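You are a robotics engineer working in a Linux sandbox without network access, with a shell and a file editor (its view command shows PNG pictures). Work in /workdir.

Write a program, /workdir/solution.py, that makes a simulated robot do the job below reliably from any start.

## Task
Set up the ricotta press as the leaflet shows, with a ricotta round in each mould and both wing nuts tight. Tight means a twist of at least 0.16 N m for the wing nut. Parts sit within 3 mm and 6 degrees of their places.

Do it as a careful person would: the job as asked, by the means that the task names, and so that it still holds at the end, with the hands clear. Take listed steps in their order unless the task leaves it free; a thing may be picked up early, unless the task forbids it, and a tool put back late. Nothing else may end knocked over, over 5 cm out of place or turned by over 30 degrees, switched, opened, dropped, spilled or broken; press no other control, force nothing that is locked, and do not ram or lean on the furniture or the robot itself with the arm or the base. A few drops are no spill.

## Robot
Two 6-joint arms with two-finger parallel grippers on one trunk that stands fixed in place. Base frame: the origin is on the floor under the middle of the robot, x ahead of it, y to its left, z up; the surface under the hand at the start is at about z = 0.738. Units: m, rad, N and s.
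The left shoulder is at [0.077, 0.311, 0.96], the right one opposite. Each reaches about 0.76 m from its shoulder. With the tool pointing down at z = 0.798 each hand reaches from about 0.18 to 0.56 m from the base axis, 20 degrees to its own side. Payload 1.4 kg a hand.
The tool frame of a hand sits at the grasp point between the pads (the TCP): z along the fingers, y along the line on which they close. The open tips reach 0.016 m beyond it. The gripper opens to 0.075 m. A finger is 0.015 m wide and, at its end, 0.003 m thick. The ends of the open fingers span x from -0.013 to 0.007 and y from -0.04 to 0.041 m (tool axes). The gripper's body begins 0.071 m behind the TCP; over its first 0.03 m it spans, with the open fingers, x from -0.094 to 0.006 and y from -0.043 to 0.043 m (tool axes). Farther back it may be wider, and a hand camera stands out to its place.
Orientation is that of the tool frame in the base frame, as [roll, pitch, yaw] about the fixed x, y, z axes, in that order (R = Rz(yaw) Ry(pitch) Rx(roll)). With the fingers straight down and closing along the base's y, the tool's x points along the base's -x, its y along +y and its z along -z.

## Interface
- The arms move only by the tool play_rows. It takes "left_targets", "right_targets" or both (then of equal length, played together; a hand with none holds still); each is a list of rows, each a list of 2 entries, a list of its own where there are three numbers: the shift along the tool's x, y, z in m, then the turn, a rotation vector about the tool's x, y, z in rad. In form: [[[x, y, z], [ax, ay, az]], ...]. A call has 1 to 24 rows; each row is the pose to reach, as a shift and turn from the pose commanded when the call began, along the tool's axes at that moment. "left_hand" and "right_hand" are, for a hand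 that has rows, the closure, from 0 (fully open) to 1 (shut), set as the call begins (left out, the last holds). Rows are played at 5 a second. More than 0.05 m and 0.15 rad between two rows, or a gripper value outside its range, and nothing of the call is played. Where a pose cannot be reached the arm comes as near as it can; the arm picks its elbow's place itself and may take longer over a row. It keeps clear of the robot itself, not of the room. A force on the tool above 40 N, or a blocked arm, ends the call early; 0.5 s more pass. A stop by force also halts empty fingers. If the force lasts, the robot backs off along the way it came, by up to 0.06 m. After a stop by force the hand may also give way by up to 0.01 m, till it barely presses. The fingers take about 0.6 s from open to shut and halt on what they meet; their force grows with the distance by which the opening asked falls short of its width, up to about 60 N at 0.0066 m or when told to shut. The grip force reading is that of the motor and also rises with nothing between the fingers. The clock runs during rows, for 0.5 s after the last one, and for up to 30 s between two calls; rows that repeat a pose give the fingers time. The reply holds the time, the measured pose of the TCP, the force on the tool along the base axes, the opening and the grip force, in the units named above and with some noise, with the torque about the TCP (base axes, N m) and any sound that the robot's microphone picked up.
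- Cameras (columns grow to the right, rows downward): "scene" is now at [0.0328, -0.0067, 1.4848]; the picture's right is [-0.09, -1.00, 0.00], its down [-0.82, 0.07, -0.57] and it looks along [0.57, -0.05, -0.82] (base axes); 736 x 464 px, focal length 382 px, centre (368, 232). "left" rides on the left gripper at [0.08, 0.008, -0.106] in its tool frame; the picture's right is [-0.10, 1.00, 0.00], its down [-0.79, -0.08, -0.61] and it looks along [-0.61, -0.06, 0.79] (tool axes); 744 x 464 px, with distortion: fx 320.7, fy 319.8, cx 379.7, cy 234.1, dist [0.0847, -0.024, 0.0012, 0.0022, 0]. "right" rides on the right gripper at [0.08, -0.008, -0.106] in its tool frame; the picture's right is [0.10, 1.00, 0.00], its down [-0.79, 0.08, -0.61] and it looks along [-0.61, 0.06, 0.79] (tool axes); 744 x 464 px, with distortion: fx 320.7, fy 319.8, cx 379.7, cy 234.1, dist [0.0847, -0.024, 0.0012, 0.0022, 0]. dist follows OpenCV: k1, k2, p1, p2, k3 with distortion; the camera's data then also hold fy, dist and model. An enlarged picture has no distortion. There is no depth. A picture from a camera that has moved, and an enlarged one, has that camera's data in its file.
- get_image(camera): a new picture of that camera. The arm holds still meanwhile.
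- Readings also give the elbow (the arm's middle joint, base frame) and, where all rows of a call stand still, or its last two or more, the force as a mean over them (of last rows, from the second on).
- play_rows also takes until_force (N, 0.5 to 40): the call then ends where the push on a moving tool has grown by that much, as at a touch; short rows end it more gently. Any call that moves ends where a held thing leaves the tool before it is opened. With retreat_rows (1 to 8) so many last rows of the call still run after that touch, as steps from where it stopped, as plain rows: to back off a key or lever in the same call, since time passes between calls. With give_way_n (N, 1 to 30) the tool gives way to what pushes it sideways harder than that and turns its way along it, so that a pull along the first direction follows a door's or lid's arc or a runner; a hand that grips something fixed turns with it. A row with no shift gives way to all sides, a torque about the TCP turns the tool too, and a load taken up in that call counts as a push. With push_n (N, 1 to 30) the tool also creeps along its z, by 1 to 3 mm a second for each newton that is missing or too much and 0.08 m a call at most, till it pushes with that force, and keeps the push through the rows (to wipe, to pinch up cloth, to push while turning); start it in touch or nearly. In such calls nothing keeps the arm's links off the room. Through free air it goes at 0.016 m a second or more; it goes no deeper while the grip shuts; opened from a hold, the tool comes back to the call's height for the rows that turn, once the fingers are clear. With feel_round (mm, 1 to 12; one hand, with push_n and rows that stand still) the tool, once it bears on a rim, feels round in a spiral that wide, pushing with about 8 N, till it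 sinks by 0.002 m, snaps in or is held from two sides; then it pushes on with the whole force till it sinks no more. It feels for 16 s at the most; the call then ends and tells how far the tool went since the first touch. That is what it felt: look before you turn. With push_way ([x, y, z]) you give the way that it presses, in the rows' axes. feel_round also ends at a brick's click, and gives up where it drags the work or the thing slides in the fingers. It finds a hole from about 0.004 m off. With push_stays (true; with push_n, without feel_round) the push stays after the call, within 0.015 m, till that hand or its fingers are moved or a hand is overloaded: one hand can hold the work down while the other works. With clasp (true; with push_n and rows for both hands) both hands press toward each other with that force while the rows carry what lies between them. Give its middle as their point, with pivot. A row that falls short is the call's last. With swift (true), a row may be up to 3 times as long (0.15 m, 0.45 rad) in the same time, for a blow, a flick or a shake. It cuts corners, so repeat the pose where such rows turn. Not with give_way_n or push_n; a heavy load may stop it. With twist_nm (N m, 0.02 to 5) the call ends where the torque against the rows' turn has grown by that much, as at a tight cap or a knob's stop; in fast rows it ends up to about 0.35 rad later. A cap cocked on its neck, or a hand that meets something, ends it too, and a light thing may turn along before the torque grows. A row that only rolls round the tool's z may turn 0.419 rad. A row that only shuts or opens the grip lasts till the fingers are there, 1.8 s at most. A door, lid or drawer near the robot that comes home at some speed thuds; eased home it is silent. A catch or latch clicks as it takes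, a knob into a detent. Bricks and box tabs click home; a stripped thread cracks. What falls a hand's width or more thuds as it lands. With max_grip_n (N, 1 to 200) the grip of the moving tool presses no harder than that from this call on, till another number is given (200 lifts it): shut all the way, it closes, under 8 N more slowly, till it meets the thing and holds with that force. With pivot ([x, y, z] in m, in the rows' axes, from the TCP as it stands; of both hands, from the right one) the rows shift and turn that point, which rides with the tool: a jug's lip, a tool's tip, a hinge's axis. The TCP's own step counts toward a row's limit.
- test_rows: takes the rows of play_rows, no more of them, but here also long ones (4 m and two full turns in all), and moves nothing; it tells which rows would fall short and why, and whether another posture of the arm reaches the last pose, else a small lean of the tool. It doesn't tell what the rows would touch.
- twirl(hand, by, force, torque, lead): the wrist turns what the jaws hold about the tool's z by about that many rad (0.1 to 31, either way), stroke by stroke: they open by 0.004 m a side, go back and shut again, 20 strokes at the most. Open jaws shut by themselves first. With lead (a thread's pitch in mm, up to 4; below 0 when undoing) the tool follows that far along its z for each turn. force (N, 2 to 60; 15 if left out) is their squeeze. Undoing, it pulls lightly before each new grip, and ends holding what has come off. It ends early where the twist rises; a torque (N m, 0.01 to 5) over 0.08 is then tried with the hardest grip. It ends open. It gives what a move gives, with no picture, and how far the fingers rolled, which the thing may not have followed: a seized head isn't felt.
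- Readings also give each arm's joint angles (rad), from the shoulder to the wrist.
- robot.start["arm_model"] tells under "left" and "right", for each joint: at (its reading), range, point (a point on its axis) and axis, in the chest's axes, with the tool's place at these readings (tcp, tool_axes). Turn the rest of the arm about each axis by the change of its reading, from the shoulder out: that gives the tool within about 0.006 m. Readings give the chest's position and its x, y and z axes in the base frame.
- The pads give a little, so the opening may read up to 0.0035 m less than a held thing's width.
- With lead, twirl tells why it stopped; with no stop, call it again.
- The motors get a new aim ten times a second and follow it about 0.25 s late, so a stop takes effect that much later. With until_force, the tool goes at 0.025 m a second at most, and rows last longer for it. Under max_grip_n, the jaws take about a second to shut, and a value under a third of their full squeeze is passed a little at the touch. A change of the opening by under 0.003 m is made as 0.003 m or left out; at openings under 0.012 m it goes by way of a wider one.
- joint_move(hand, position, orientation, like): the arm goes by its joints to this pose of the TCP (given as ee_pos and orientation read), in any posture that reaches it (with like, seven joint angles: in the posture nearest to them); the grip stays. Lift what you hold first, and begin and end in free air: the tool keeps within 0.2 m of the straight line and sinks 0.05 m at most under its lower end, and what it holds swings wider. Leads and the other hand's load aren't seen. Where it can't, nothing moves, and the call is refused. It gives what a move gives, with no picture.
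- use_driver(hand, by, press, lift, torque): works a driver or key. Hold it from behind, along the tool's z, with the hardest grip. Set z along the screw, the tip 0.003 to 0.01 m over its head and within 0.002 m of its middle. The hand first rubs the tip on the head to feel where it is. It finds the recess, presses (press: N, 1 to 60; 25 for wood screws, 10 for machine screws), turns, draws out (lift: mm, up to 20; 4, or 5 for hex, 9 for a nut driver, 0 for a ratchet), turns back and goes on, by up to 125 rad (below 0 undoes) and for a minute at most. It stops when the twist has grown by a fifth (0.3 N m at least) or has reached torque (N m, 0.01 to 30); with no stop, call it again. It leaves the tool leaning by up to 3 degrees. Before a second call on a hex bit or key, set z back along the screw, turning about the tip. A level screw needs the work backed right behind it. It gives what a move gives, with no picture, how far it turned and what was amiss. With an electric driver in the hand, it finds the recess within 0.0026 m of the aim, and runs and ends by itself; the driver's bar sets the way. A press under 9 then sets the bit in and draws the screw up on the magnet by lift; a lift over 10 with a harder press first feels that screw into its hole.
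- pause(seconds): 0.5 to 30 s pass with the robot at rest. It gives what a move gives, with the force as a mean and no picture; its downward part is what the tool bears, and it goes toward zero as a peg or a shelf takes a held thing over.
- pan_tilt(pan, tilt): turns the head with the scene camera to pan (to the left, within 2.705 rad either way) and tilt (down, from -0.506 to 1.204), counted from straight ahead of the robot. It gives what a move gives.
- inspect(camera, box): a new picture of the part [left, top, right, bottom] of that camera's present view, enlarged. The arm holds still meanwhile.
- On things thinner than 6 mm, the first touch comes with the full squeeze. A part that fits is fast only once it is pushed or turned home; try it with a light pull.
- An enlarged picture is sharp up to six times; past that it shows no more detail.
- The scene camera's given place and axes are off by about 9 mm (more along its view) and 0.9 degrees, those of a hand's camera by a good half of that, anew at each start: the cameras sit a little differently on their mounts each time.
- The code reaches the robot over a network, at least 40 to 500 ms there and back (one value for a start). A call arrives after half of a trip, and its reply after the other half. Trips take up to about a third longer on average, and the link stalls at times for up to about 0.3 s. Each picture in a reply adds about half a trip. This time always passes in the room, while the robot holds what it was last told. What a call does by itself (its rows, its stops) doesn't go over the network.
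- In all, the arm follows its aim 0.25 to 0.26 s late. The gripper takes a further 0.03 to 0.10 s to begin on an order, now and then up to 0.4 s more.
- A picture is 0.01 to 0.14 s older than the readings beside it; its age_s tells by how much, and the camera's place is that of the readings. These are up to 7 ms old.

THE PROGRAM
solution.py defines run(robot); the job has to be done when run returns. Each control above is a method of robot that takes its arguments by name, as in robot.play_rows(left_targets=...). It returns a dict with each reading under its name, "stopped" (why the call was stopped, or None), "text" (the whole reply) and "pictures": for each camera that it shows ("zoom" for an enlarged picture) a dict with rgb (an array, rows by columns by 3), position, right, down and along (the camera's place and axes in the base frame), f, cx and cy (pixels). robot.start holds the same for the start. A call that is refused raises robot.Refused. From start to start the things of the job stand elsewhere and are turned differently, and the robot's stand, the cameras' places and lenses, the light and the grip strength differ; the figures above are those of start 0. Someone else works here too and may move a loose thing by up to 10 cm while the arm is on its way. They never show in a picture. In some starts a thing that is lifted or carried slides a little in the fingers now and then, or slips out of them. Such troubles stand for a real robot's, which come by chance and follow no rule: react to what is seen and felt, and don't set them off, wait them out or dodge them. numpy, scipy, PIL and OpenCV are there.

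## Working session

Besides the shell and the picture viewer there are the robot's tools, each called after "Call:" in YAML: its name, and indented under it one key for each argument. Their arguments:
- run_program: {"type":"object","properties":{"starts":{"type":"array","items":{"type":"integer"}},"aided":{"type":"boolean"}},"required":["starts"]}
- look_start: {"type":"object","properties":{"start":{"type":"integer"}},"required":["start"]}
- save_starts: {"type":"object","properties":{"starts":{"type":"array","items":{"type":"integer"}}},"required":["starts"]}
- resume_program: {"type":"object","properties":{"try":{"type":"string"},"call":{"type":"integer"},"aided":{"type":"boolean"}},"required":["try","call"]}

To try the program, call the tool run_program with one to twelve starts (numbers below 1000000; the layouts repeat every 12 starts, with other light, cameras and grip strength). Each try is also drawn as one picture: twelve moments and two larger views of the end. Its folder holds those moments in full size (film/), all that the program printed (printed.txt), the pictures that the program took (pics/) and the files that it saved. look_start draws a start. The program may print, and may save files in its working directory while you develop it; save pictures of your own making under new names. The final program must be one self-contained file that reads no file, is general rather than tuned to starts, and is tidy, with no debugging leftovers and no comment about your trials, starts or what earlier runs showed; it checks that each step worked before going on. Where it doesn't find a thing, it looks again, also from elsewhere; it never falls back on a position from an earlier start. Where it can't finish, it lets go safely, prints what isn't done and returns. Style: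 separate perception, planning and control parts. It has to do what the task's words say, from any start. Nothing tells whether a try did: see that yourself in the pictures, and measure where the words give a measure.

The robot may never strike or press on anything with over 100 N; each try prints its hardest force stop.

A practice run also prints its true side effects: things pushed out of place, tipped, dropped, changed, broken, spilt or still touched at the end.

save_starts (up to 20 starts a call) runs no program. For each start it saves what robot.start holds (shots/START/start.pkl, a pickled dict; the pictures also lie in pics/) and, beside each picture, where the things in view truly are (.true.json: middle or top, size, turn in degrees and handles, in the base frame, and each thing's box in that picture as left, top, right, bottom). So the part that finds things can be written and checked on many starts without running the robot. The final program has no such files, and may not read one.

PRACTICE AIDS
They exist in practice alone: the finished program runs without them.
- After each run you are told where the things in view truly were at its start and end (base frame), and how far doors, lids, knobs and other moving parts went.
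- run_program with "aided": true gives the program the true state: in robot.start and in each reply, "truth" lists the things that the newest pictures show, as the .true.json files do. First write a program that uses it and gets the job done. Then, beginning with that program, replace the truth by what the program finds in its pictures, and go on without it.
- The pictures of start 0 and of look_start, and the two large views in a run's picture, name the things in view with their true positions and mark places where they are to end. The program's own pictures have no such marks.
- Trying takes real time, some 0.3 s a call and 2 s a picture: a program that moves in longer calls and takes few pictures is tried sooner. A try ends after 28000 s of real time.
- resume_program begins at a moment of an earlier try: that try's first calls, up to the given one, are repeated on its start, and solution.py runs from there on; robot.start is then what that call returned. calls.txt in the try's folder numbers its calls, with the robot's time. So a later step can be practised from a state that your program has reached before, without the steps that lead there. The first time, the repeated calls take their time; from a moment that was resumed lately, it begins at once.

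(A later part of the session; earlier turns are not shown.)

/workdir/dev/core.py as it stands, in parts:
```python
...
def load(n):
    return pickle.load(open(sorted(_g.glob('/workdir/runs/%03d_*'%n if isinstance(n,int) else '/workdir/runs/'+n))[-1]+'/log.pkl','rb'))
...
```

```bash
cd /workdir/dev; cat p4_shapes.py p5_bench.py
```

```text
# ----------------------------------------------------------------------------
# Perception: the shapes of the parts.  Sizes are in millimetres at scale 1.
# ----------------------------------------------------------------------------
RING_X, ROD_X, ROD_TOP, DRIP_FLOOR = 40.0, 100.0, 174.6, 29.0
HEIGHT = {"mould": 60.0, "round": 44.0, "follower": 50.0, "bar": 16.0, "spacer": 20.0, "nut": 12.0}
WIDTH = {"mould": 58.0, "round": 48.6, "follower": 22.0, "bar": 32.0, "spacer": 20.0, "nut": 18.0}
TRAY_FLOOR, TRAY_RIM = 4 * MM, 12 * MM


def rectangle(x, y, z):
    return [(x, y, z), (-x, y, z), (-x, -y, z), (x, -y, z), (x, y, z)]


def scaled_shape(scale, circles=(), walls=(), lines=(), tubes=(), blocks=()):
    k = scale * MM
    return Shape(k * np.array(circles), k * np.array(walls), [k * np.array(line) for line in lines],
                 [Tube(*(k * np.array(tube))) for tube in tubes] + [block(*(k * np.array(b))) for b in blocks])


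def part_shapes(scale):
    ends = (-1, 1)
    rings = [(29, 29.4), (29, 33.6), (33.8, 30), (33.8, 33.1), (35.5, 30.8), (35.5, 32.2)]
    wing = [(8.5, 12.4), (17.9, 22), (22, 16.5)]
    return {
        "press": scaled_shape(
            scale, [(e * RING_X, z, r) for e in ends for z, r in rings],
            lines=[[(e * x, y, 34.85) for x, y in ((12, b), (a, b), (a, -b), (12, -b))]
                   for e in ends for a, b in ((83.4, 51.9), (81.5, 49.3))],
            tubes=[(32.5, 0, 34.9, 30.6, e * RING_X) for e in ends], blocks=[((-120, -68, 0), (120, 68, 27))]),
        "rod": scaled_shape(
            scale, [(0, 0, 3.12)], [(0, 3.9, -24, -1.5)], tubes=[(3.8, -ROD_TOP, -1.2)]),
        "mould": scaled_shape(
            scale, [(0, 1.1, 29), (0, 59.15, 29), (0, 60, 28.1), (0, 60, 26.65), (0, 59.1, 25.8)],
            [(0, 29, 3, 57)], tubes=[(28.85, 0, 59, 25.95)]),
        "round": scaled_shape(
            scale, [(0, 2.85, 24.3), (0, 41.05, 24.3), (0, 44, 21.8)], [(0, 24.3, 4, 40)],
            tubes=[(24, 0, 40.9), (21.4, 0, 43.7)]),
        "follower": scaled_shape(
            scale, [(0, 1.0, 25.2), (0, 7.7, 25.2), (0, 9, 24.1), (0, 49, 11), (0, 50, 10.05)],
            [(0, 11, 12, 48), (0, 25.2, 1, 8)], tubes=[(25.05, 0, 7.6), (10.9, 0, 48.9)]),
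        "bar": scaled_shape(
            scale, [(e * ROD_X, 16, 4.75) for e in ends],
            lines=[rectangle(116, 15.9, 0.2), rectangle(116, 15.9, 16)]
            + [[(x, y, 0), (x, y, 16)] for x in (-116, 116) for y in (-15.9, 15.9)],
            blocks=[((-115.9, -15.8, 0.3), (115.9, 15.8, 15.9))]),
        "spacer": scaled_shape(
            scale, [(0, 0.7, 10), (0, 18.95, 10), (0, 20, 9), (0, 20, 5.5), (0, 18.95, 4.5)], [(0, 10, 1, 19)],
            tubes=[(9.9, 0, 18.85, 4.6), (8.8, 0, 19.8, 5.7)]),
        "nut": scaled_shape(
            scale, [(0, 11.2, 9), (0, 12, 8.2), (0, 12, 5.1), (0, 11.2, 4.35)],
            lines=[[(e * x, y, z) for x, z in wing] for e in ends for y in (-1.75, 1.75)]
            + [[(e * x, -1.75, z), (e * x, 1.75, z)] for e in ends for x, z in wing[1:]],
            tubes=[(8.9, 0, 11.1, 4.45), (8, 0, 11.8, 5.3)],
            blocks=[((e * 17 - 3, -1.6, 8), (e * 17 + 3, 1.6, 17)) for e in ends]),
    }


def finger_shape(opening):
    """Both fingers as the hand's camera sees them, in the tool frame."""
    edges = [[(6.3, 3.36, 13), (6.39, 7.65, -11.4), (6.56, 15.27, -30)], [(7, 0.2, 14.72), (7, 1.8, 14.72)],
             [(4, 0, 15.7), (-4.66, 0, 15.7), (-17.25, 0, 1.92), (-36.98, 1.38, -20)]]
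    return Shape(lines=[[(x * MM, sign * (opening / 2 + y * MM), z * MM) for x, y, z in edge]
                        for sign in (-1, 1) for edge in edges])


def finger_screen(opening):
    """Solids a little larger than the fingers and the gripper's body: what they hide."""
    solids = [block([-0.094, -0.06, -0.1], [0.008, 0.06, -0.068])]
    for sign in (-1, 1):
        for heights in ((0.0168, 0.002, -0.0114), (-0.0114, -0.045, -0.068)):
            corners = []
            for z in heights:
                back, thick = finger_section(z)
                corners.append(grid([back - MM, 0.0078], sign * (opening / 2 + np.array([-0.5 * MM, thick + MM])), [z]))
            planes = ConvexHull(np.vstack(corners)).equations
            solids.append(Convex(planes[:, :3], -planes[:, 3]))
    return Shape(solids=solids)

# ----------------------------------------------------------------------------
# Perception: what is where on the bench
# ----------------------------------------------------------------------------
ENDS = (-1, 1)
SEAT_X = {"mould": RING_X, "round": RING_X, "follower": RING_X, "bar": 0.0, "spacer": ROD_X, "nut": ROD_X}
SEAT_Z = {"mould": 29.0, "round": 31.5, "follower": 75.5, "bar": 125.5, "spacer": 141.5, "nut": 161.5}
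WORK_AREA = np.array([[0.22, -0.62], [0.76, 0.62]])
TABLE_GUESS = 0.741


class Trouble(Exception):
    """A step has not gone as it should."""


class Bench:
    """The press, the parts and the trays, in the frame that the scene camera gives."""

    def __init__(self):
        self.table, self.scale, self.scale_doubt = TABLE_GUESS, 1.0, 0.025
        self.shapes = part_shapes(self.scale)
        self.press, self.trays, self.loose, self.seated = None, [], [], {}

    def size(self, millimetres):
        return millimetres * MM * self.scale

    def body(self, kind, pose):
        return Body(self.shapes[kind], pose, kind)

    def rod(self, end):
        return self.body("rod", self.press.pose @ shifted(end * self.size(ROD_X), 0, self.size(ROD_TOP)))

    def seat(self, kind, end):
        return self.press.pose @ shifted(end * self.size(SEAT_X[kind]), 0, self.size(SEAT_Z[kind]))

    def assembly(self):
        return [self.press, *map(self.rod, ENDS), *self.seated.values()]

    def everything(self):
        return [*self.assembly(), *self.loose, *self.trays]

    def move_press(self, pose):
        motion = pose @ inverse(self.press.pose)
        for body in (self.press, *self.seated.values()):
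            body.pose = motion @ body.pose

    def rescale(self, scale, eye):
        """Take the parts to be of another size, and so at another distance from the scene camera."""
        factor, self.scale, self.shapes = scale / self.scale, scale, part_shapes(scale)
        self.table = eye[2] + factor * (self.table - eye[2])
        for body in (self.press, *self.seated.values(), *self.loose, *self.trays):
            body.pose = rigid(body.pose[:3, :3], eye + factor * (body.place - eye))
            body.shape = self.shapes.get(body.kind, body.shape)

    def floor_at(self, place):
        on_tray = any(tray.distance(np.array([[*place[:2], self.table + 2 * MM]]))[0] <= 0 for tray in self.trays)
        return self.table + TRAY_FLOOR * on_tray


class Camera:
    """Takes enlarged pictures of given points."""

    def __init__(self, link, name, picture):
        self.link, self.name, self.wide = link, name, View(picture)
        self.distortion = picture["dist"][:2] if "dist" in picture else (0.0, 0.0)

    def pixels(self, local):
        flat = np.clip(local[:, :2] / np.maximum(local[:, 2:], 0.02), -1.2, 1.2)
        squared = np.sum(flat ** 2, axis=1, keepdims=True)
        return self.wide.centre + self.wide.focal * flat * (
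            1 + self.distortion[0] * squared + self.distortion[1] * squared ** 2)

    def enlarge(self, local):
        """A picture that takes in these points, given in the camera's own frame."""
        size = self.wide.size
        pixels = np.clip(self.pixels(local), 0, size)
        low, high = pixels.min(axis=0), pixels.max(axis=0)
        half = size / 2 * np.clip(np.max((high - low) / size), 0.2, 1.0)
        middle = np.clip((low + high) / 2, half, size - half)
        box = [float(edge) for edge in (*(middle - half), *(middle + half))]
        return View(self.link.call("inspect", camera=self.name, box=box)["pictures"]["zoom"])


def box_around(bodies, margin):
    """Corner points of the room that the bodies' edges take up, with a margin."""
    corners = []
    for body in bodies:
        points = body.shape.outline(UP, 5 * MM)[0]
        corners.append(apply(body.pose, grid(*zip(points.min(axis=0) - margin, points.max(axis=0) + margin))))
    return np.vstack(corners)


class Surveyor:
    """Finds the press, the trays and the parts with the scene camera."""

    SOUGHT = (("mould", 2, 60, 0.5), ("round", 2, 43, 0.48), ("bar", 1, 16, 0.55),
              ("follower", 2, 8, 0.4), ("spacer", 2, 20, 0.54), ("nut", 2, 12, 0.4))

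    def __init__(self, link, bench):
        self.bench = bench
        link.call("pan_tilt", pan=0.0, tilt=1.0)
        self.camera = Camera(link, "scene", link.call("get_image", camera="scene")["pictures"]["scene"])
        self.eye = self.camera.wide.eye

    def view_of(self, points):
        return self.camera.enlarge(apply(inverse(self.camera.wide.pose), points))

    def tile(self, middle, half):
        return self.view_of(middle + grid([-half, half], [-half, half], [0, 0.05]))

    def find_press(self, scales):
        """Sweep the middle of the table for the drip tray; its size in the picture gives the scale."""
        bench, found = self.bench, []
        for y in (0.0, 0.2, -0.2):
            middle = np.array([0.48, y, bench.table])
            view, shapes = self.tile(middle, 0.27), {part_shapes(s)["press"]: s for s in scales}
            for body in sweep(view, shapes, bench.size(34.5), middle, 0.3, np.arange(0, 180, 5) * DEG, 3, shrink=3):
                fit = refine([view], [body], body.pose, [0.02, 0.02, 0.03, 0.01, 0.01, 0.05])
                found.append((fit.score, shapes[body.shape], fit.motion @ body.pose))
            score, scale, pose = max(found, key=lambda entry: entry[0])
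            if score > 0.42:
                factor = (self.eye[2] - bench.table) / (self.eye[2] - pose[2, 3])
                return upright(self.eye + factor * (pose[:3, 3] - self.eye), yaw_of(pose)), scale * factor
        raise Trouble("the press is not to be seen")

    def survey_press(self):
        bench = self.bench
        if bench.press is None:
            pose, bench.scale = self.find_press(np.linspace(0.9, 1.1, 6))
            bench.shapes = part_shapes(bench.scale)
            bench.press = bench.body("press", pose)
        elif not bench.seated:
            pose = self.find_press([bench.scale])[0]
            bench.move_press(pose)
        else:
            self.follow_press()

    def follow_press(self):
        """Find the press again, with what is on it, near where it was."""
        bench = self.bench
        for spread, turns in ((0.008, [0]), (0.05, np.arange(-60, 61, 4) * DEG)):
            view = self.view_of(box_around(bench.assembly(), 0.02 + 2 * spread))
            fit = search([view], bench.assembly(), bench.press.pose,
                         [spread, spread, 0.004, 0.01, 0.01, 5 * spread], turns=turns)
            if fit.score > 0.36:
                pose = fit.motion @ bench.press.pose
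                place = view.on_level(view.project(pose[:3, 3]), bench.table)[0]
                return bench.move_press(upright(place, yaw_of(pose)))
        raise Trouble("the press is not to be seen")

    def survey_trays(self):
        """The trays are the large blue patches."""
        bench = self.bench
        middle = np.array([0.5, 0.0, bench.table + TRAY_RIM])
        view = self.view_of(grid(*WORK_AREA.T, [bench.table]))
        top = view.from_above(middle, 0.66, cell=2 * MM)
        red, _, blue = cv2.GaussianBlur(top.rgb.astype(np.float32), (0, 0), 1).transpose(2, 0, 1)
        blueness = (blue - red) / (blue + red + 10)
        middle_rows = blueness[len(blue) * 2 // 5:len(blue) * 3 // 5]
        mask = cv2.morphologyEx(np.uint8(blueness > np.percentile(middle_rows, 92) - 0.1), cv2.MORPH_OPEN, np.ones((3, 3)))
        bench.trays = []
        for contour in cv2.findContours(mask, cv2.RETR_EXTERNAL, cv2.CHAIN_APPROX_SIMPLE)[0]:
            corners = top.on_level(cv2.boxPoints(cv2.minAreaRect(contour)), middle[2])
            long, wide = sorted((corners[1] - corners[0], corners[2] - corners[1]), key=norm, reverse=True)
            if 0.2 < norm(long) < 0.45 and 0.09 < norm(wide) < 0.3:
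                x, y = norm(long) / 2, norm(wide) / 2
                rims = [block([-x, e * y - 0.004 - 0.004 * e, 0], [x, e * y + 0.004 - 0.004 * e, TRAY_RIM]) for e in ENDS]
                rims += [block([e * x - 0.004 - 0.004 * e, -y, 0], [e * x + 0.004 - 0.004 * e, y, TRAY_RIM]) for e in ENDS]
                pose = upright([*corners.mean(axis=0)[:2], bench.table], np.arctan2(long[1], long[0]))
                bench.trays.append(Body(Shape(solids=[block([-x, -y, 0], [x, y, TRAY_FLOOR]), *rims]), pose, "tray"))

    def survey_parts(self):
        """Find the parts that stand loose on the trays or the table."""
        bench = self.bench
        middles = [np.array([0.49, y, bench.table + TRAY_FLOOR]) for y in (0.36, 0.0, -0.36)]
        tiles = [(self.tile(middle, 0.24), middle) for middle in middles]
        bench.loose = []
        for kind, number, height, least in self.SOUGHT:
            number -= sum(body.kind == kind for body in bench.seated.values())
            found = [self.examine(view, kind, body.pose) for view, middle in tiles if number
                     for body in sweep(view, [bench.shapes[kind]], bench.size(height), middle, 0.25,
                                       np.arange(0, 180, 3) * DEG if kind == "bar" else [0], 8)
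                     if self.is_vacant(body.place) and view.shows(view.project(body.place), 30)]
            for score, body in sorted(found, key=lambda entry: -entry[0]):
                if number and score > least and self.is_vacant(body.place):
                    bench.loose.append(body)
                    number -= 1

    def is_vacant(self, place):
        bench = self.bench
        point = np.array([[*place[:2], bench.table + 0.01]])
        return (all(body.distance(point)[0] > 0.008 for body in [bench.press, *bench.loose])
                and all(norm((body.place - place)[:2]) > 0.018 for body in bench.loose))

    def examine(self, view, kind, pose):
        """How well a part of this kind stands at about this pose, and where exactly."""
        bench, fits = self.bench, []
        pose = upright(view.on_level(view.project(pose[:3, 3]), bench.floor_at(pose[:3, 3]))[0], yaw_of(pose))
        expected = len(view.outline([bench.body(kind, pose)])[0])
        for yaw in np.arange(0, 180, 15) * DEG if kind == "nut" else [0]:
            body = bench.body(kind, pose @ turned(2, yaw))
            fit = refine([view], [body], body.pose, [0.004, 0.004, 0.004, 0.01, 0.01, 0.1],
                         [*bench.assembly(), *bench.loose], blurs=(2, 1.5, 1.2))
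            moved = fit.motion @ body.pose
            place = view.on_level(view.project(moved[:3, 3]), pose[2, 3])[0]
            fits.append((fit.merit * min(1.0, 1.6 * fit.count / max(expected, 1)),
                         body.at(upright(place, yaw_of(moved)))))
        return max(fits, key=lambda entry: entry[0])
```

```bash
cd /workdir/dev; cat p6_hand.py p7_plan.py
```

```text
# ----------------------------------------------------------------------------
# Control: one arm with its gripper
# ----------------------------------------------------------------------------
class Link:
    """The robot's controls, with the newest readings kept at hand."""

    def __init__(self, robot):
        self.robot, self.readings = robot, dict(robot.start)

    def call(self, control, **arguments):
        reply = getattr(self.robot, control)(**arguments)
        self.readings.update(reply)
        return reply


def between(start, goal, share):
    """The pose that lies this share of the way from start to goal."""
    turn = Rotation.from_matrix(goal[:3, :3] @ start[:3, :3].T).as_rotvec()
    return rigid(Rotation.from_rotvec(share * turn).as_matrix() @ start[:3, :3],
                 start[:3, 3] + share * (goal[:3, 3] - start[:3, 3]))


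def apart(start, goal):
    """The distance and the angle between two poses."""
    twist = to_twist(inverse(start) @ goal)
    return norm(twist[:3]), norm(twist[3:])


def poses_along(waypoints, step, turn_step, eased=False):
    poses = []
    for start, goal in zip(waypoints, waypoints[1:]):
        distance, angle = apart(start, goal)
        count = int(max(distance / step, angle / turn_step) * (1.5 if eased else 1)) + 1
        shares = np.arange(1, count + 1) / count
        poses += [between(start, goal, share) for share in (shares ** 2 * (3 - 2 * shares) if eased else shares)]
    return poses


class Hand:
    """Moves one gripper in the bench's frame.

    The readings are off by a shift of the wrist and a turn about it.  The
    hand's camera measures both; doubt is how far they may have drifted since.
    """

    def __init__(self, link, side):
        self.link, self.side = link, side
        self.offset, self.skew = np.zeros(3), np.eye(3)
        self.doubt = np.array([0.018, 3 * DEG])
        self.aim = self.reading
        self.free_lag = np.zeros(6)
        self.held, self.grasp = None, np.eye(4)

    def read(self, name):
        return np.array(self.link.readings[f"{self.side}_{name}"], float)

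    @property
    def opening(self):
        return float(self.read("opening"))

    @property
    def reading(self):
        return rigid(Rotation.from_euler("xyz", self.read("orientation")).as_matrix(), self.read("ee_pos"))

    @property
    def pose(self):
        reading = self.reading
        rotation = self.skew @ reading[:3, :3]
        return rigid(rotation, apply(reading, WRIST_IN_TOOL) + self.offset - rotation @ WRIST_IN_TOOL)

    @property
    def place(self):
        return self.pose[:3, 3]

    def as_read(self, pose):
        rotation = self.skew.T @ pose[:3, :3]
        return rigid(rotation, apply(pose, WRIST_IN_TOOL) - self.offset - rotation @ WRIST_IN_TOOL)

    def seen_at(self, pose):
        reading = self.reading
        self.skew = pose[:3, :3] @ reading[:3, :3].T
        self.offset = apply(pose, WRIST_IN_TOOL) - apply(reading, WRIST_IN_TOOL)

    def carried(self, tool=None):
        """The held part where it is now, or where it would be with the tool at another pose."""
        return self.held.at((self.pose if tool is None else tool) @ self.grasp)

    def margin(self, pose):
        return reach_margin(self.side, self.as_read(pose))

    def play(self, poses, hold=1, **options):
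        """Shift the arm's aim as the tool would go from its present pose through these poses."""
        start, was = self.reading, np.eye(4)
        steps = [inverse(start) @ self.as_read(pose) for pose in poses]
        steps += steps[-1:] * hold
        for first in range(0, len(steps), 24):
            chunk = [inverse(was) @ step for step in steps[first:first + 24]]
            rows = [[twist[:3].tolist(), twist[3:].tolist()] for twist in map(to_twist, chunk)]
            reply = self.link.call("play_rows", **{f"{self.side}_targets": rows}, **options)
            was, self.aim = was @ chunk[-1], self.aim @ chunk[-1]
            if reply["stopped"]:
                self.aim = rigid(Rotation.from_rotvec(self.free_lag[3:]).as_matrix() @ self.reading[:3, :3],
                                 self.reading[:3, 3] + self.free_lag[:3])
                break
        distance, angle = apart(start, self.reading)
        growth = np.array([0.04 * distance + 0.002 * angle, 0.08 * distance + 0.02 * angle])
        self.doubt = np.maximum(self.doubt, np.minimum(self.doubt + growth, [0.008, 1.5 * DEG]))
        return reply["stopped"]

    def go(self, waypoints, step=0.03):
        """Move through free air."""
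        stopped = self.play(poses_along([self.pose, *waypoints], step, 0.14, eased=True))
        if stopped:
            raise Trouble(f"the {self.side} arm was stopped: {stopped}")

    def settle(self, goal, tolerance=MM, tries=6, step=0.012):
        """Go to a pose and take up what sag and friction leave over."""
        for _ in range(tries):
            distance, angle = apart(self.pose, goal)
            if distance < tolerance and angle < 12 * tolerance:
                break
            self.go([goal], step)
        self.note_free()
        return apart(self.pose, goal)[0]

    def lag(self):
        reading = self.reading
        turn = Rotation.from_matrix(self.aim[:3, :3] @ reading[:3, :3].T).as_rotvec()
        return np.concatenate([self.aim[:3, 3] - reading[:3, 3], turn])

    def note_free(self):
        self.free_lag = self.lag()

    @property
    def strain(self):
        """How far the aim has run ahead of the tool since it last hung free: a shift and a turn."""
        return self.lag() - self.free_lag

    def nudge(self, shift, turn=(0, 0, 0), step=0.006, **options):
        pose = self.pose
        goal = rigid(Rotation.from_rotvec(turn).as_matrix() @ pose[:3, :3], pose[:3, 3] + shift)
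        return self.play(poses_along([pose, goal], step, 0.1), **options)

    def relax(self):
        """Take the strain out of the arm."""
        strain = self.strain
        self.nudge(-strain[:3], -strain[3:])

    def open_to(self, width):
        self.play([self.pose], **{f"{self.side}_hand": float(np.clip(1 - width / FULL_OPENING, 0, 1))})

    def shut(self, force):
        """Close the fingers with this force and tell how far apart they came to rest."""
        for _ in range(5):
            before = self.opening
            self.play([self.pose], hold=3, max_grip_n=force, **{f"{self.side}_hand": 1.0})
            if abs(self.opening - before) < 0.4 * MM:
                break
        return self.opening


# ----------------------------------------------------------------------------
# Perception: the camera on a hand
# ----------------------------------------------------------------------------
class Eye:
    """Tells where a hand is among the things on the bench, and how it holds a part."""

    def __init__(self, hand, bench, picture):
        self.hand, self.bench = hand, bench
        self.camera = Camera(hand.link, hand.side, picture)
        self.mount = inverse(hand.reading) @ self.camera.wide.pose
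        self.correction = np.eye(4)

    def pose_for(self, tool):
        return tool @ self.correction @ self.mount

    def view_of(self, points):
        hand = self.hand
        view = self.camera.enlarge(apply(inverse(self.pose_for(hand.pose)), points))
        view.pose = hand.pose @ self.correction @ inverse(hand.reading) @ view.pose
        view.screens = [Body(finger_screen(hand.opening), hand.pose)]
        return view

    def calibrate(self):
        """Find how the camera sits on its mount from the picture of the open fingers."""
        tool = self.hand.pose
        fingers = Body(finger_shape(self.hand.opening), tool)
        view = self.view_of(apply(tool, grid([0.007], [-0.055, 0.055], [0.03, -0.025])))
        view.screens, fits = [], []
        for depth in (-0.014, 0.0, 0.014):
            guess = rigid(None, depth * view.pose[:3, 2])
            rough = search([view], [fingers.at(guess @ tool)], view.pose, [0.003, 0.003, 0.008, 0.007, 0.007, 0.007])
            fits.append(refine([view], [fingers], view.pose, [0.003, 0.003, 0.009, 0.007, 0.007, 0.007],
                               twist=to_twist(inverse(view.pose) @ rough.motion @ guess @ view.pose),
                               blurs=(6, 4, 3, 2, 1.5, 1)))
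        fit = max(fits, key=lambda each: each.merit)
        if fit.score > 0.6:
            self.correction = inverse(tool) @ inverse(fit.motion) @ tool @ self.correction
        return fit.score > 0.6

    def locate(self, view, bodies, least=0.3):
        """Correct the hand's pose so that these bodies appear where the picture has them."""
        hand = self.hand
        frame = rigid(None, hand.place)
        others = [body for body in self.bench.everything() if body.kind != "rod" and body not in bodies]
        spread = np.repeat(hand.doubt + [MM, 0.3 * DEG], 3)
        turns = np.array([0, -1, 1] if spread[5] > 0.03 else [0]) * spread[5]
        fit = search([view], bodies, frame, spread, others + ([hand.carried()] if hand.held else []), turns)
        if fit.score < least or fit.count < 25:
            return False
        self.shift(view, inverse(fit.motion))
        hand.doubt = np.minimum(hand.doubt, [1.5 * MM, 0.7 * DEG])
        return True

    def shift(self, view, motion):
        self.hand.seen_at(motion @ self.hand.pose)
        view.pose = motion @ view.pose
        view.screens = [body.at(motion @ body.pose) for body in view.screens]

    def pinpoint(self, view, body, spread, others=()):
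        """Where an upright body is, if it may have slid and turned by about spread; and how sure that is."""
        turn = spread / 0.03 if body.kind == "bar" else spread / 0.01 if body.kind == "nut" else 1e-4
        others = [*others, *([self.hand.carried()] if self.hand.held else [])]
        fit = search([view], [body], body.pose, [spread, spread, 0.7 * MM, 0.004, 0.004, turn], others)
        pose = fit.motion @ body.pose
        return upright(pose[:3, 3], yaw_of(pose)), fit.score

    def weigh_up_grasp(self, view, spread):
        """Correct how the held part lies in the fingers and tell how well it is seen there."""
        hand = self.hand
        part = hand.carried()
        fit = search([view], [part], hand.pose, spread * np.array([1, 0.4, 1, 10, 25, 10]),
                     [body for body in self.bench.everything() if body.kind != "tray"])
        if fit.score > 0.3:
            hand.grasp = inverse(hand.pose) @ fit.motion @ part.pose
        return fit.score

# ----------------------------------------------------------------------------
# Planning: grasps and ways that are within reach and clear of everything
# ----------------------------------------------------------------------------
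PAD = np.array([0.0, 0.0, 0.010])
GRIP_DEPTH = {"mould": 22, "round": 8, "follower": 14, "bar": 9, "spacer": 9, "nut": 9}
JAW_ROOM = {"mould": 0.02, "round": 0.02, "follower": 0.024, "bar": 0.015, "spacer": 0.018, "nut": 0.014}
MOUTH_Z = {"mould": 35.5, "round": 89.0, "follower": 89.0, "bar": ROD_TOP, "spacer": ROD_TOP, "nut": ROD_TOP}
BAR_GRIP_X = 50.0
LOOK_DISTANCE = 0.075
LEAST_MARGIN = 0.07


def pad_pose(place, heading, tilt):
    """The tool's pose with the middle of its pads at place."""
    return tool_pose(place, heading, tilt) @ shifted(*-PAD)


def raised(pose, height):
    return shifted(z=height) @ pose


def backed_off(tool, distance):
    """The tool drawn back on a line between its own axis and the vertical."""
    way = UP - 1.5 * tool[:3, 2]
    return rigid(None, way * distance / norm(way)) @ tool


def park_pose(side):
    return tool_pose([0.19, 0.46 * SIDES[side], 1.0], -25 * DEG * SIDES[side], 10 * DEG)


class Grasp:
    """A way to take a part: the tool's heading and tilt, and the heading for putting it down."""

    def __init__(self, heading, tilt, onward, worth):
        self.heading, self.tilt, self.onward, self.worth = heading, tilt, onward, worth


class Planner:
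    def __init__(self, bench):
        self.bench = bench

    def jaw_gap(self, kind):
        return min(FULL_OPENING, self.bench.size(WIDTH[kind]) + JAW_ROOM[kind])

    def grip_pose(self, kind, pose, heading, tilt):
        """The tool's pose on a part that stands at pose."""
        tip_drop = (TIP_REACH - PAD[2]) * np.cos(tilt) + 0.007 * np.sin(tilt)
        place = pose[:3, 3] + UP * max(self.bench.size(HEIGHT[kind]) - GRIP_DEPTH[kind] * MM, tip_drop + 2 * MM)
        if kind in ("bar", "nut"):
            heading += wrapped(yaw_of(pose) - heading, np.pi)
        if kind == "bar":
            place = place - self.bench.size(BAR_GRIP_X) * np.array([np.cos(heading), np.sin(heading), 0])
        return pad_pose(place, heading, tilt)

    def clearance(self, tools, points, ignored=(), floor=True):
        """For each tool pose, the least distance from these points of the hand to anything else."""
        tools = np.asarray(tools)
        points = (points @ tools[:, :3, :3].transpose(0, 2, 1) + tools[:, None, :3, 3]).reshape(-1, 3)
        gaps = points[:, 2] - self.bench.table + (0 if floor else 0.02)
        for body in self.bench.everything():
            if not any(body is other for other in ignored):
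                top = body.place[2] + (0.03 if body.kind in ("rod", "tray") else 0.08)
                near = (points[:, 2] < top + 0.03) & (np.abs(points[:, :2] - body.place[:2]).max(axis=1) < (
                    0.22 if body.kind in ("press", "bar", "tray") else 0.09))
                if near.any():
                    extra = 0.008 if body.kind == "tray" and not floor else 0
                    gaps[near] = np.minimum(gaps[near], body.distance(points[near]) + extra)
        return gaps.reshape(len(tools), -1).min(axis=1)

    def comfort(self, hand, tools, opening, ignored):
        """From 0 (just feasible) to 1: how much room and reach the hand has at these poses."""
        reach = min((hand.margin(tool) - LEAST_MARGIN) / 0.2 for tool in tools)
        if reach < 0:
            return reach - 1
        room = (self.clearance(tools, hand_points(opening), ignored, floor=False).min() - 0.003) / 0.012
        return min(reach, room, 1.0)

    def best_heading(self, hand, kind, pose, tilt, poses_at, opening, ignored):
        ahead = bearing(hand.side, pose[:3, 3])
        if kind == "bar" or (kind == "nut" and ignored):
            headings = ahead + wrapped(yaw_of(pose) + np.array([0, np.pi]) - ahead)
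        else:
            headings = ahead + np.arange(-90, 91, 15) * DEG
        return max((self.comfort(hand, poses_at(heading), opening, ignored) - 0.1 * abs(heading - ahead), heading)
                   for heading in headings)

    def taking(self, hand, part, tilt):
        def poses_at(heading):
            tool = self.grip_pose(part.kind, part.pose, heading, tilt)
            return [tool, backed_off(tool, 0.03), backed_off(tool, LOOK_DISTANCE), raised(tool, 0.03)]
        return self.best_heading(hand, part.kind, part.pose, tilt, poses_at, self.jaw_gap(part.kind), [part])

    def putting(self, hand, kind, seat, mouth, tilt):
        def poses_at(heading):
            tool = self.grip_pose(kind, upright(seat[:3, 3], yaw_of(seat) if kind == "bar" else heading), heading, tilt)
            over = raised(tool, mouth - seat[2, 3])
            last = over if kind == "nut" else raised(tool, 0.036) if kind == "round" else tool
            return [last, raised(over, 0.01), backed_off(raised(over, 0.012), 0.03)]
        return self.best_heading(hand, kind, seat, tilt, poses_at, self.bench.size(WIDTH[kind]) + 0.008, [])

    def grasp(self, hand, part, seat, mouth):
        """The best way for this hand to take a part to a seat whose mouth is at that height."""
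        grasps = []
        for tilt in np.arange(0, 46, 5) * DEG:
            worth, heading = self.taking(hand, part, tilt)
            if worth > -0.2:
                more, onward = self.putting(hand, part.kind, seat, mouth, tilt)
                grasps.append(Grasp(heading, tilt, onward, min(worth, more) + 0.1 * max(worth, more) - 0.3 * tilt))
        return max(grasps, key=lambda grasp: grasp.worth, default=Grasp(0, 0, 0, -9))

    def route(self, hand, goal):
        """Waypoints from where the hand is to goal."""
        start, points = hand.pose, hand_points(hand.opening)
        if hand.held:
            points = np.vstack([points, apply(hand.grasp, hand.held.shape.outline(UP, 0.008)[0])])
        for room in (0.03, 0.02, 0.012):
            way = self.way_with_room(hand, start, goal, points, room + hand.doubt[0])
            if way:
                return way
        raise Trouble(f"the {hand.side} hand finds no free way")

    def way_with_room(self, hand, start, goal, points, room):
        def free(a, b, needed):
            poses = poses_along([a, b], 0.012, 0.08)
            least = min(0.03, hand.margin(a), hand.margin(b))
            return (least > -0.1 and all(hand.margin(pose) >= least - 0.005 for pose in poses[::2])
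                    and self.clearance(poses, points).min() >= needed)

        def escapes(pose):
            needed = min(room, self.clearance([pose], points)[0] - 0.002)
            inward = np.append((shoulder_of(hand.side) - pose[:3, 3])[:2], 0)
            found = []
            for back in (0, 0.04, 0.09, 0.15):
                for up in (0, 0.02, 0.05, 0.08, 0.12, 0.16, 0.2):
                    via = rigid(None, up * UP + back * inward / norm(inward)) @ pose
                    if (hand.margin(via) > 0.03 and self.clearance([via], points)[0] >= room
                            and free(pose, via, needed)):
                        found.append(via)
            return found

        def length(way):
            return sum(apart(a, b)[0] + 0.02 for a, b in zip([start, *way], way) if sum(apart(a, b)) > 0)

        arrivals = escapes(goal)
        ways = [[a, b, goal] for a in escapes(start) for b in arrivals]
        for way in sorted(ways, key=length)[:150]:
            if free(way[0], way[1], room):
                return [pose for before, pose in zip([start, *way], way) if sum(apart(before, pose)) > 1e-6] or [goal]
        for a, b, _ in sorted(ways, key=length)[:150]:
            place = (a[:3, 3] + b[:3, 3]) / 2
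            middle = upright(place, bearing(hand.side, place) - yaw_of(a @ FINGERS_DOWN)) @ rigid(a[:3, :3])
            if free(a, middle, room) and free(middle, b, room):
                return [a, middle, b, goal]
        return None
```

```bash
cd /workdir/dev; cat p8_skills.py dbg.py core.py sheet.py
```

```text
# ----------------------------------------------------------------------------
# Control: taking a part and putting it in its seat
# ----------------------------------------------------------------------------
GRIP_FORCE = {"mould": 14, "round": 4, "follower": 25, "bar": 45, "spacer": 25, "nut": 40}


class Worker:
    """One arm with its camera."""

    def __init__(self, link, side, bench, planner):
        self.bench, self.planner = bench, planner
        self.hand = Hand(link, side)
        self.eye = Eye(self.hand, bench, link.robot.start["pictures"][side])

    def travel(self, goal):
        hand = self.hand
        hand.go(self.planner.route(hand, goal), 0.025 if hand.held else 0.032)
        hand.settle(goal, 4 * MM, tries=2)

    def sight(self, part):
        """Find a loose part from where the hand is, among its neighbours."""
        hand, eye, bench = self.hand, self.eye, self.bench
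        others = [body for body in bench.loose if body is not part]
        if hand.doubt[0] > 3 * MM:
            group = [part] + [body for body in others if norm(body.place - part.place) < 0.14]
            view = eye.view_of(box_around([part], 0.035 + 2 * hand.doubt[0]))
            if not eye.locate(view, group, least=0.25):
                raise Trouble(f"the {part.kind} and its neighbours are not where they were")
            pose, score = eye.pinpoint(view, part, 0.005, others)
            if score < 0.35:
                raise Trouble(f"the {part.kind} is not where it was")
            part.pose = pose
        else:
            view = eye.view_of(box_around([part], 0.012))
            if not eye.locate(view, [part], least=0.33):
                raise Trouble(f"the {part.kind} is not where it was")

    def take(self, part, grasp):
        hand, bench = self.hand, self.bench

        def tool():
            return self.planner.grip_pose(part.kind, part.pose, grasp.heading, grasp.tilt)

        hand.open_to(self.planner.jaw_gap(part.kind))
        self.travel(backed_off(tool(), LOOK_DISTANCE))
        self.sight(part)
        for distance in (0.06, GRIP_DEPTH[part.kind] * MM + 0.016):
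            hand.settle(backed_off(tool(), distance), 2 * MM)
            self.sight(part)
        hand.settle(backed_off(tool(), 0.008), 1.5 * MM)
        hand.settle(tool(), 0.8 * MM)
        grasp_in_tool = inverse(hand.pose) @ part.pose
        width = hand.shut(GRIP_FORCE[part.kind])
        if abs(width / bench.size(WIDTH[part.kind]) - 1) > 0.03 + 2 * bench.scale_doubt + 0.001 / max(width, MM):
            raise Trouble(f"the fingers did not close on the {part.kind}")
        bench.loose.remove(part)
        hand.held, hand.grasp = part, grasp_in_tool
        hand.grasp[1, 3] = 0
        hand.go([raised(hand.pose, 0.03)], 0.008)
        self.check_grasp(2.5 * MM)
        return width

    def check_grasp(self, spread):
        hand = self.hand
        view = self.eye.view_of(box_around([hand.carried()], 0.008))
        if self.eye.weigh_up_grasp(view, spread) < 0.3:
            raise Trouble(f"the {hand.held.kind} is not seen in the fingers")

    def tool_for(self, place, yaw=None):
        """The tool's pose that has the held part upright at place, turned as little as may be."""
        hand = self.hand
        now = hand.carried().pose
        axis = np.cross(now[:3, 2], UP)
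        righted = Rotation.from_rotvec(axis * lean_of(now) / (norm(axis) + 1e-12)).as_matrix() @ now[:3, :3]
        part = rigid(righted, place)
        if yaw is not None:
            part = upright(place, yaw_of(part) + wrapped(yaw - yaw_of(part), np.pi))
        return part @ inverse(hand.grasp)

    def tool_over(self, place, heading):
        """Like tool_for, with the tool turned about the part's axis to a heading."""
        tool = self.tool_for(place)
        return rigid(None, place) @ turned(2, heading - yaw_of(tool @ FINGERS_DOWN)) @ rigid(None, -place) @ tool
import core,pickle,sys,os,time,traceback
from core import *
NAME={'cheese mould':'mould','ricotta round':'round','wooden follower':'follower','pressing bar':'bar','rod spacer':'spacer','wing nut':'nut','press base':'press'}
class Rec:
    def __init__(s,robot):
        s._r=robot;s.start=robot.start;s.Refused=robot.Refused;s.log=[('start',{},robot.start)];s.truth=robot.start.get('truth',[]);s.n=0
    def __getattr__(s,n):
        if n.startswith('__'): raise AttributeError(n)
        def f(**kw):
            r=getattr(s._r,n)(**kw);s.n+=1;s.log.append((n,kw,{k:v for k,v in r.items() if k!='pictures'}))
            if 'pictures' in r and r['pictures']: s.pic=r['pictures'];s.truth=r.get('truth',[])
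            if r.get('stopped'): say('   STOP',n,r['stopped'])
            if 'heard' in r['text'].lower() or 'sound' in r['text'].lower(): say('   SOUND',[l for l in r['text'].splitlines() if 'heard' in l.lower() or 'sound' in l.lower()])
            return r
        return f
    def save(s): pickle.dump(s.log,open('log.pkl','wb'))
R=[None]
def say(*a):
    with open('dbg.txt','a') as f: print('%4d'%R[0].n,*a,file=f)
def mm(x,d=1): return np.round(np.array(x)*1e3,d)
def tw(T): return np.round(to_twist(T)*[1e3,1e3,1e3,57.3,57.3,57.3],1)
def truth(kind=None): return [(NAME.get(t['name']),t['centre'],t['yaw'],t['tilt']) for t in R[0].truth if NAME.get(t['name']) and kind in(None,NAME.get(t['name']))]
def install(robot):
    R[0]=rec=Rec(robot);os.makedirs('fit',exist_ok=True)
    real=core.search;count=[0]
    def search(views,bodies,frame,spread,*a,**k):
        f=real(views,bodies,frame,spread,*a,**k);v=views[0];who=sys._getframe(1).f_code.co_name
        if who=='calibrate': return f
        others=a[0] if a else k.get('others',())
        moved=[b.at(f.motion@b.pose) for b in bodies]
        if not hasattr(v,'im'): v.im=draw(v,[]);v.tag='%04d'%rec.n;v.row=0
        v.im=draw(v,moved,others,im=v.im,col={'locate':(0,0,255),'weigh_up_grasp':(0,255,0)}.get(who,(255,0,0)));v.row+=1
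        cv2.putText(v.im,'%s %.2f'%(who,f.score),(5,20+18*v.row),0,.5,(0,255,255),1)
        cv2.imwrite('fit/%s.jpg'%v.tag,v.im)
        P=bodies[0].place
        say('   fit %-14s %-8s %d sc %.2f n %3d cost %4.1f'%(who,bodies[0].kind,len(bodies),f.score,f.count,f.cost),mm(apply(f.motion,P)-P),tw(f.motion)[3:])
        return f
    core.search=search
    return rec
def state(h,tag=''):
    say(tag,h.side,'p',mm(h.place),'ori',np.round(np.degrees(Rotation.from_matrix((h.pose@FINGERS_DOWN)[:3,:3]).as_euler('xyz')),1),'strain',mm(h.strain[:3]),np.round(h.strain[3:]*57.3,1),'F',h.read('force'),'M',h.read('moment'),'op',mm(h.opening))
import glob as _g, pickle, sys, os
for _f in sorted(_g.glob('/workdir/dev/p[0-9]_*.py')):
    exec(compile(open(_f).read(),_f,'exec'))
np.set_printoptions(precision=4,suppress=True,linewidth=170)
from sheet import sheet
def load(n):
    return pickle.load(open(sorted(_g.glob('/workdir/runs/%03d_*'%n if isinstance(n,int) else '/workdir/runs/'+n))[-1]+'/log.pkl','rb'))
def draw(view,bodies,others=(),im=None,col=(0,0,255),k=1,spacing=7):
    if im is None: im=cv2.resize((255*(view.rgb[:,:,::-1]/255.)**0.75).astype(np.uint8),None,fx=k,fy=k,interpolation=cv2.INTER_CUBIC)
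    if bodies:
      for p in view.outline(bodies,others,spacing)[1]:
        cv2.circle(im,tuple(np.round(((p+.5)*k-.5)*16).astype(int)),12,col,-1,cv2.LINE_AA,4)
    return im
import cv2,sys,numpy as np
def sheet(files,out,cols=2,w=736):
    ims=[]
    for f in files:
        im=cv2.imread(f) if isinstance(f,str) else f
        h=int(w*464/736); k=min(w/im.shape[1],h/im.shape[0])
        im=cv2.resize(im,None,fx=k,fy=k,interpolation=cv2.INTER_AREA)
        c=np.zeros((h,w,3),np.uint8);c[:im.shape[0],:im.shape[1]]=im[:h,:w]
        if isinstance(f,str): cv2.putText(c,f.split('/')[-1][:-4],(5,16),0,0.5,(0,255,255),1)
        ims.append(c)
    while len(ims)%cols: ims.append(np.zeros_like(ims[0]))
    cv2.imwrite(out,np.vstack([np.hstack(ims[i:i+cols]) for i in range(0,len(ims),cols)]))
if __name__=='__main__':
    sheet(sys.argv[4:],sys.argv[1],int(sys.argv[2]),int(sys.argv[3]))
```

```bash
cd /workdir/runs/010_start3; ls . fit pics | head -80; python3 ../../dev/sheet.py /tmp/a.png 3 620 fit/*.jpg
```

```text
.:
calls.txt
dbg.txt
film
film.png
fit
log.pkl
pics
printed.txt
solution.py
state.pkl

fit:
0015.jpg
0018.jpg
0021.jpg
0032.jpg
0036.jpg
0043.jpg
0050.jpg
0057.jpg
0064.jpg

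pics:
000_left.json
000_left.png
000_right.json
000_right.png
000_scene.json
000_scene.png
002_zoom.json
002_zoom.png
005_zoom.json
005_zoom.png
007_scene.json
007_scene.png
008_zoom.json
008_zoom.png
009_zoom.json
009_zoom.png
010_zoom.json
010_zoom.png
011_zoom.json
011_zoom.png
012_zoom.json
012_zoom.png
018_zoom.json
018_zoom.png
021_zoom.json
021_zoom.png
025_zoom.json
025_zoom.png
038_zoom.json
038_zoom.png
043_zoom.json
043_zoom.png
051_zoom.json
051_zoom.png
060_zoom.json
060_zoom.png
068_zoom.json
068_zoom.png
076_zoom.json
076_zoom.png
097_zoom.json
097_zoom.png
098_zoom.json
098_zoom.png
```

View /tmp/a.png

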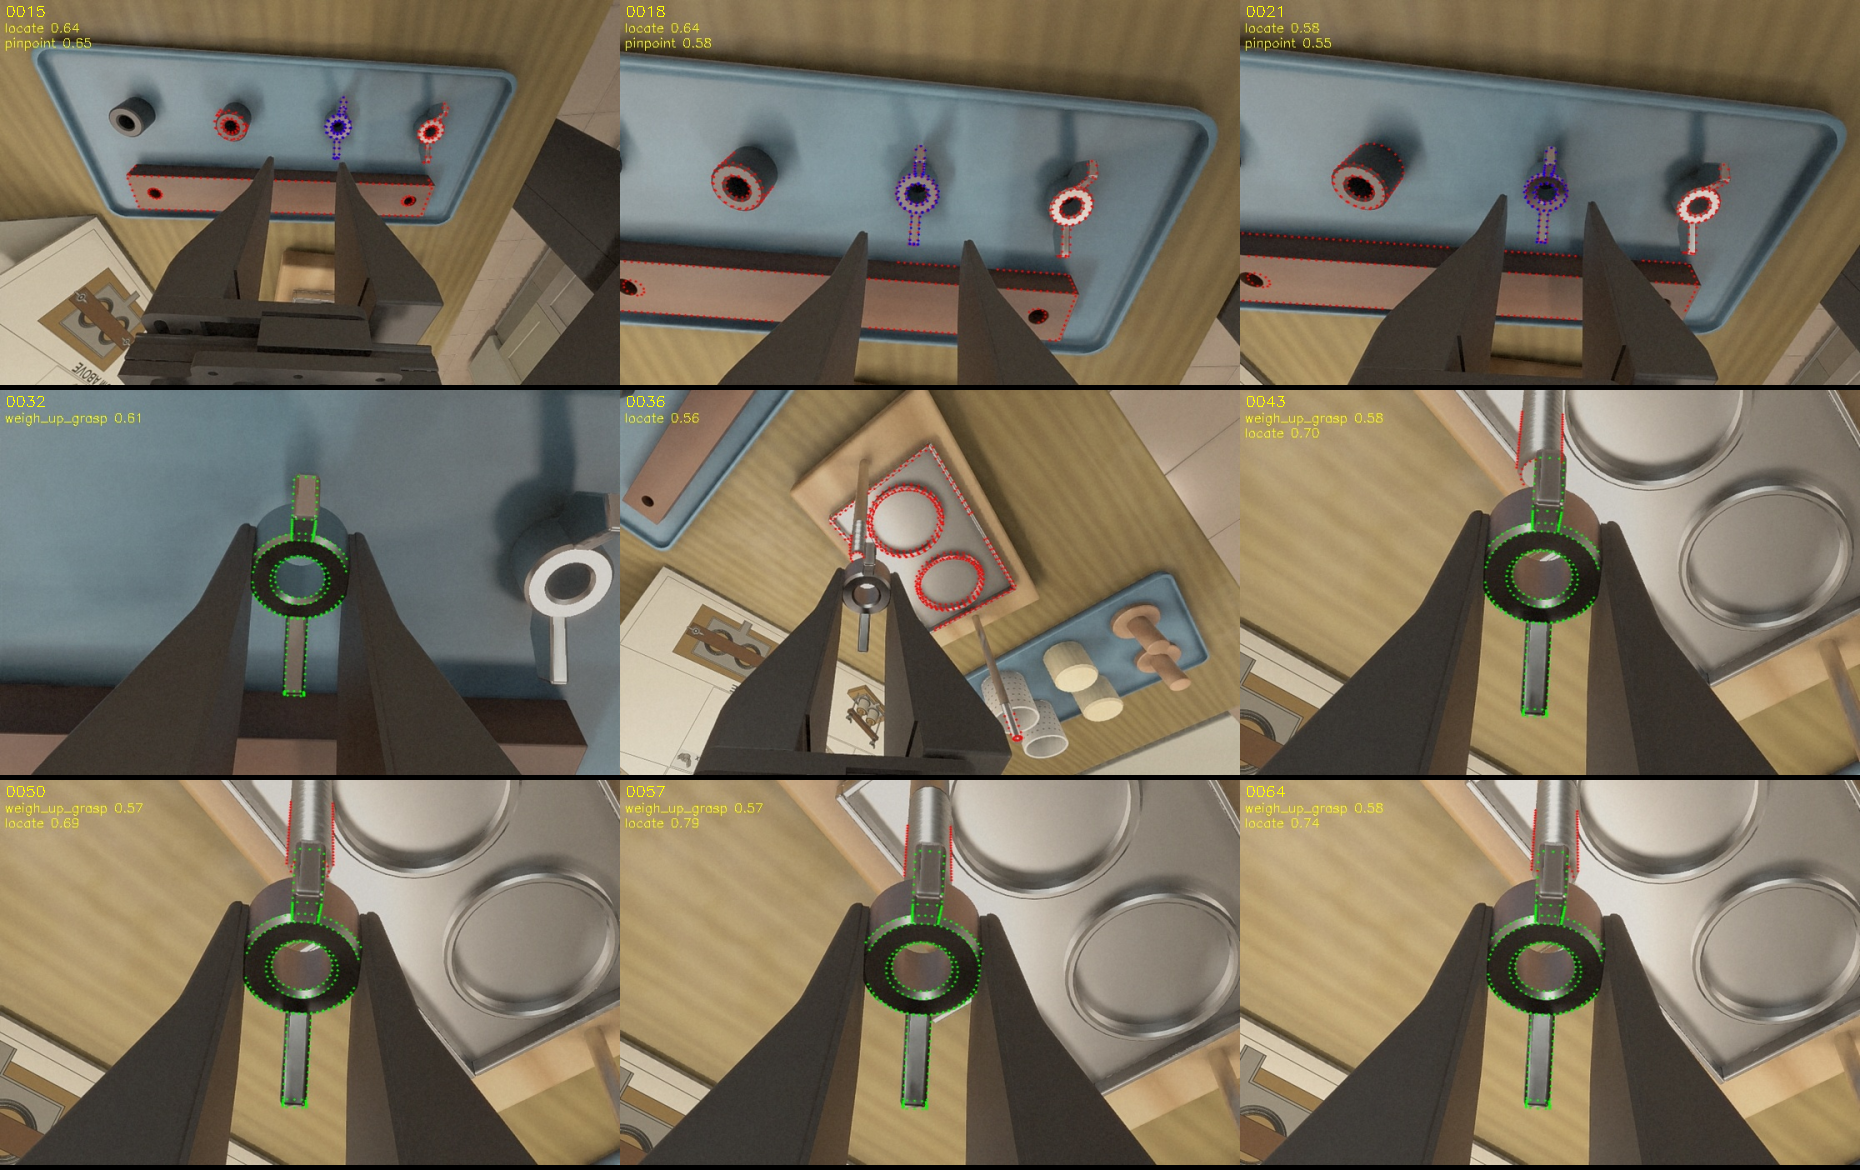

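```bash
cd /workdir/runs/010_start3; head -20 calls.txt | cut -c1-150; tail -8 calls.txt | cut -c1-150; cat printed.txt; python3 ../../dev/sheet.py /tmp/a.png 2 744 pics/097_zoom.png pics/098_zoom.png; python3 -c "
import pickle
L=pickle.load(open('log.pkl','rb'));print(L[80][2]['text'])
for t in L[81][2]['truth']: print(t)
"
```

```text
1 2.1 s play_rows
2 2.5 s inspect
3 8.2 s play_rows
4 8.6 s inspect
5 10.5 s pan_tilt
6 10.8 s get_image
7 11.3 s inspect
8 12.6 s inspect
9 13.1 s inspect
10 13.6 s inspect
11 14.1 s inspect
12 18.4 s play_rows
13 22.8 s play_rows
14 24.1 s play_rows
15 24.4 s inspect
16 27.0 s play_rows
17 28.2 s play_rows
18 28.6 s inspect
19 31.1 s play_rows
20 32.5 s play_rows
75 104.0 s play_rows
76 105.3 s play_rows
77 106.5 s play_rows
78 107.8 s play_rows
79 109.0 s play_rows
80 110.2 s play_rows
81 110.6 s inspect
82 111.1 s inspect
time_s: 110.2
left_ee_pos: [0.1918, 0.4612, 1.0005]
left_orientation: [3.136, 0.171, 2.704]
left_force: [1.8, 0.2, 0.4]
left_moment: [0.0, 0.02, 0.02]
left_opening: 0.075
left_finger_force: 0.1
left_joint angles: [-0.817, -0.241, 0.0, 1.934, 1.389, 1.41, -1.25]
left_elbow: [0.0311, 0.2692, 1.2159]
right_ee_pos: [0.4137, -0.0824, 0.9402]
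right_orientation: [3.14, 0.052, -2.599]
right_force: [3.3, 2.4, 4.9]
right_moment: [-0.05, 0.1, -0.04]
right_opening: 0.0181
right_finger_force: 34.0
right_joint angles: [0.55, 0.726, 0.0, 0.984, 1.377, 1.569, 0.007]
right_elbow: [0.2271, -0.1979, 1.1569]
right joints allow a turn about the tool's z of: [2.094, -2.094]
chest position: [-0.0001, 0.0001, 0.9601]
chest axes: [[1.0, 0.0, 0.0], [0.0, 1.0, 0.0], [0.0, 0.0, 1.0]]
head pan, tilt: [0.0, 0.998]
{'name': 'press base', 'centre': [0.453, 0.01, 0.836], 'size': [0.257, 0.16, 0.187], 'yaw': 71.0, 'tilt': 0, 'foot_top_z': [0.742, 0.929]}
{'name': 'cheese mould', 'centre': [0.581, 0.341, 0.778], 'size': [0.062, 0.062, 0.064], 'yaw': -103.0, 'tilt': 0, 'foot_top_z': [0.746, 0.81]}
{'name': 'ricotta round', 'centre': [0.491, 0.362, 0.77], 'size': [0.052, 0.052, 0.047], 'yaw': -103.0, 'tilt': 0, 'foot_top_z': [0.746, 0.793]}
{'name': 'wooden follower', 'centre': [0.401, 0.382, 0.773], 'size': [0.054, 0.054, 0.053], 'yaw': -103.0, 'tilt': 0, 'foot_top_z': [0.746, 0.8]}
{'name': 'rod spacer', 'centre': [0.474, -0.283, 0.757], 'size': [0.021, 0.021, 0.021], 'yaw': -102.0, 'tilt': 0, 'foot_top_z': [0.746, 0.767]}
{'name': 'cheese mould', 'centre': [0.562, 0.254, 0.778], 'size': [0.062, 0.062, 0.064], 'yaw': -103.0, 'tilt': 0, 'foot_top_z': [0.746, 0.81]}
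{'name': 'ricotta round', 'centre': [0.471, 0.274, 0.77], 'size': [0.052, 0.052, 0.047], 'yaw': -103.0, 'tilt': 0, 'foot_top_z': [0.746, 0.793]}
{'name': 'wooden follower', 'centre': [0.381, 0.295, 0.773], 'size': [0.054, 0.054, 0.053], 'yaw': -103.0, 'tilt': 0, 'foot_top_z': [0.746, 0.8]}
{'name': 'rod spacer', 'centre': [0.542, -0.298, 0.757], 'size': [0.021, 0.021, 0.021], 'yaw': -102.0, 'tilt': 0, 'foot_top_z': [0.746, 0.767]}
{'name': 'pressing bar', 'centre': [0.451, -0.214, 0.755], 'size': [0.248, 0.034, 0.017], 'yaw': -12.0, 'tilt': 0, 'foot_top_z': [0.746, 0.763]}
{'name': 'wing nut', 'centre': [0.411, -0.089, 0.934], 'size': [0.047, 0.019, 0.024], 'yaw': -149.0, 'tilt': 0, 'foot_top_z': [0.923, 0.946]}
{'name': 'wing nut', 'centre': [0.333, -0.252, 0.758], 'size': [0.047, 0.019, 0.024], 'yaw': -102.0, 'tilt': 0, 'foot_top_z': [0.746, 0.77]}
{'name': 'press bar tray', 'centre': [0.443, -0.247, 0.748], 'size': [0.143, 0.32, 0.012], 'yaw': -102.0, 'tilt': 0, 'foot_top_z': [0.742, 0.754]}
{'name': 'leaflet', 'centre': [0.749, -0.01, 0.875], 'size': [0.42, 0.193, 0.265], 'yaw': -95.0, 'tilt': 0, 'foot_top_z': [0.742, 1.008]}
{'name': 'curd tray', 'centre': [0.481, 0.318, 0.748], 'size': [0.195, 0.292, 0.012], 'yaw': -103.0, 'tilt': 0, 'foot_top_z': [0.742, 0.754]}
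```

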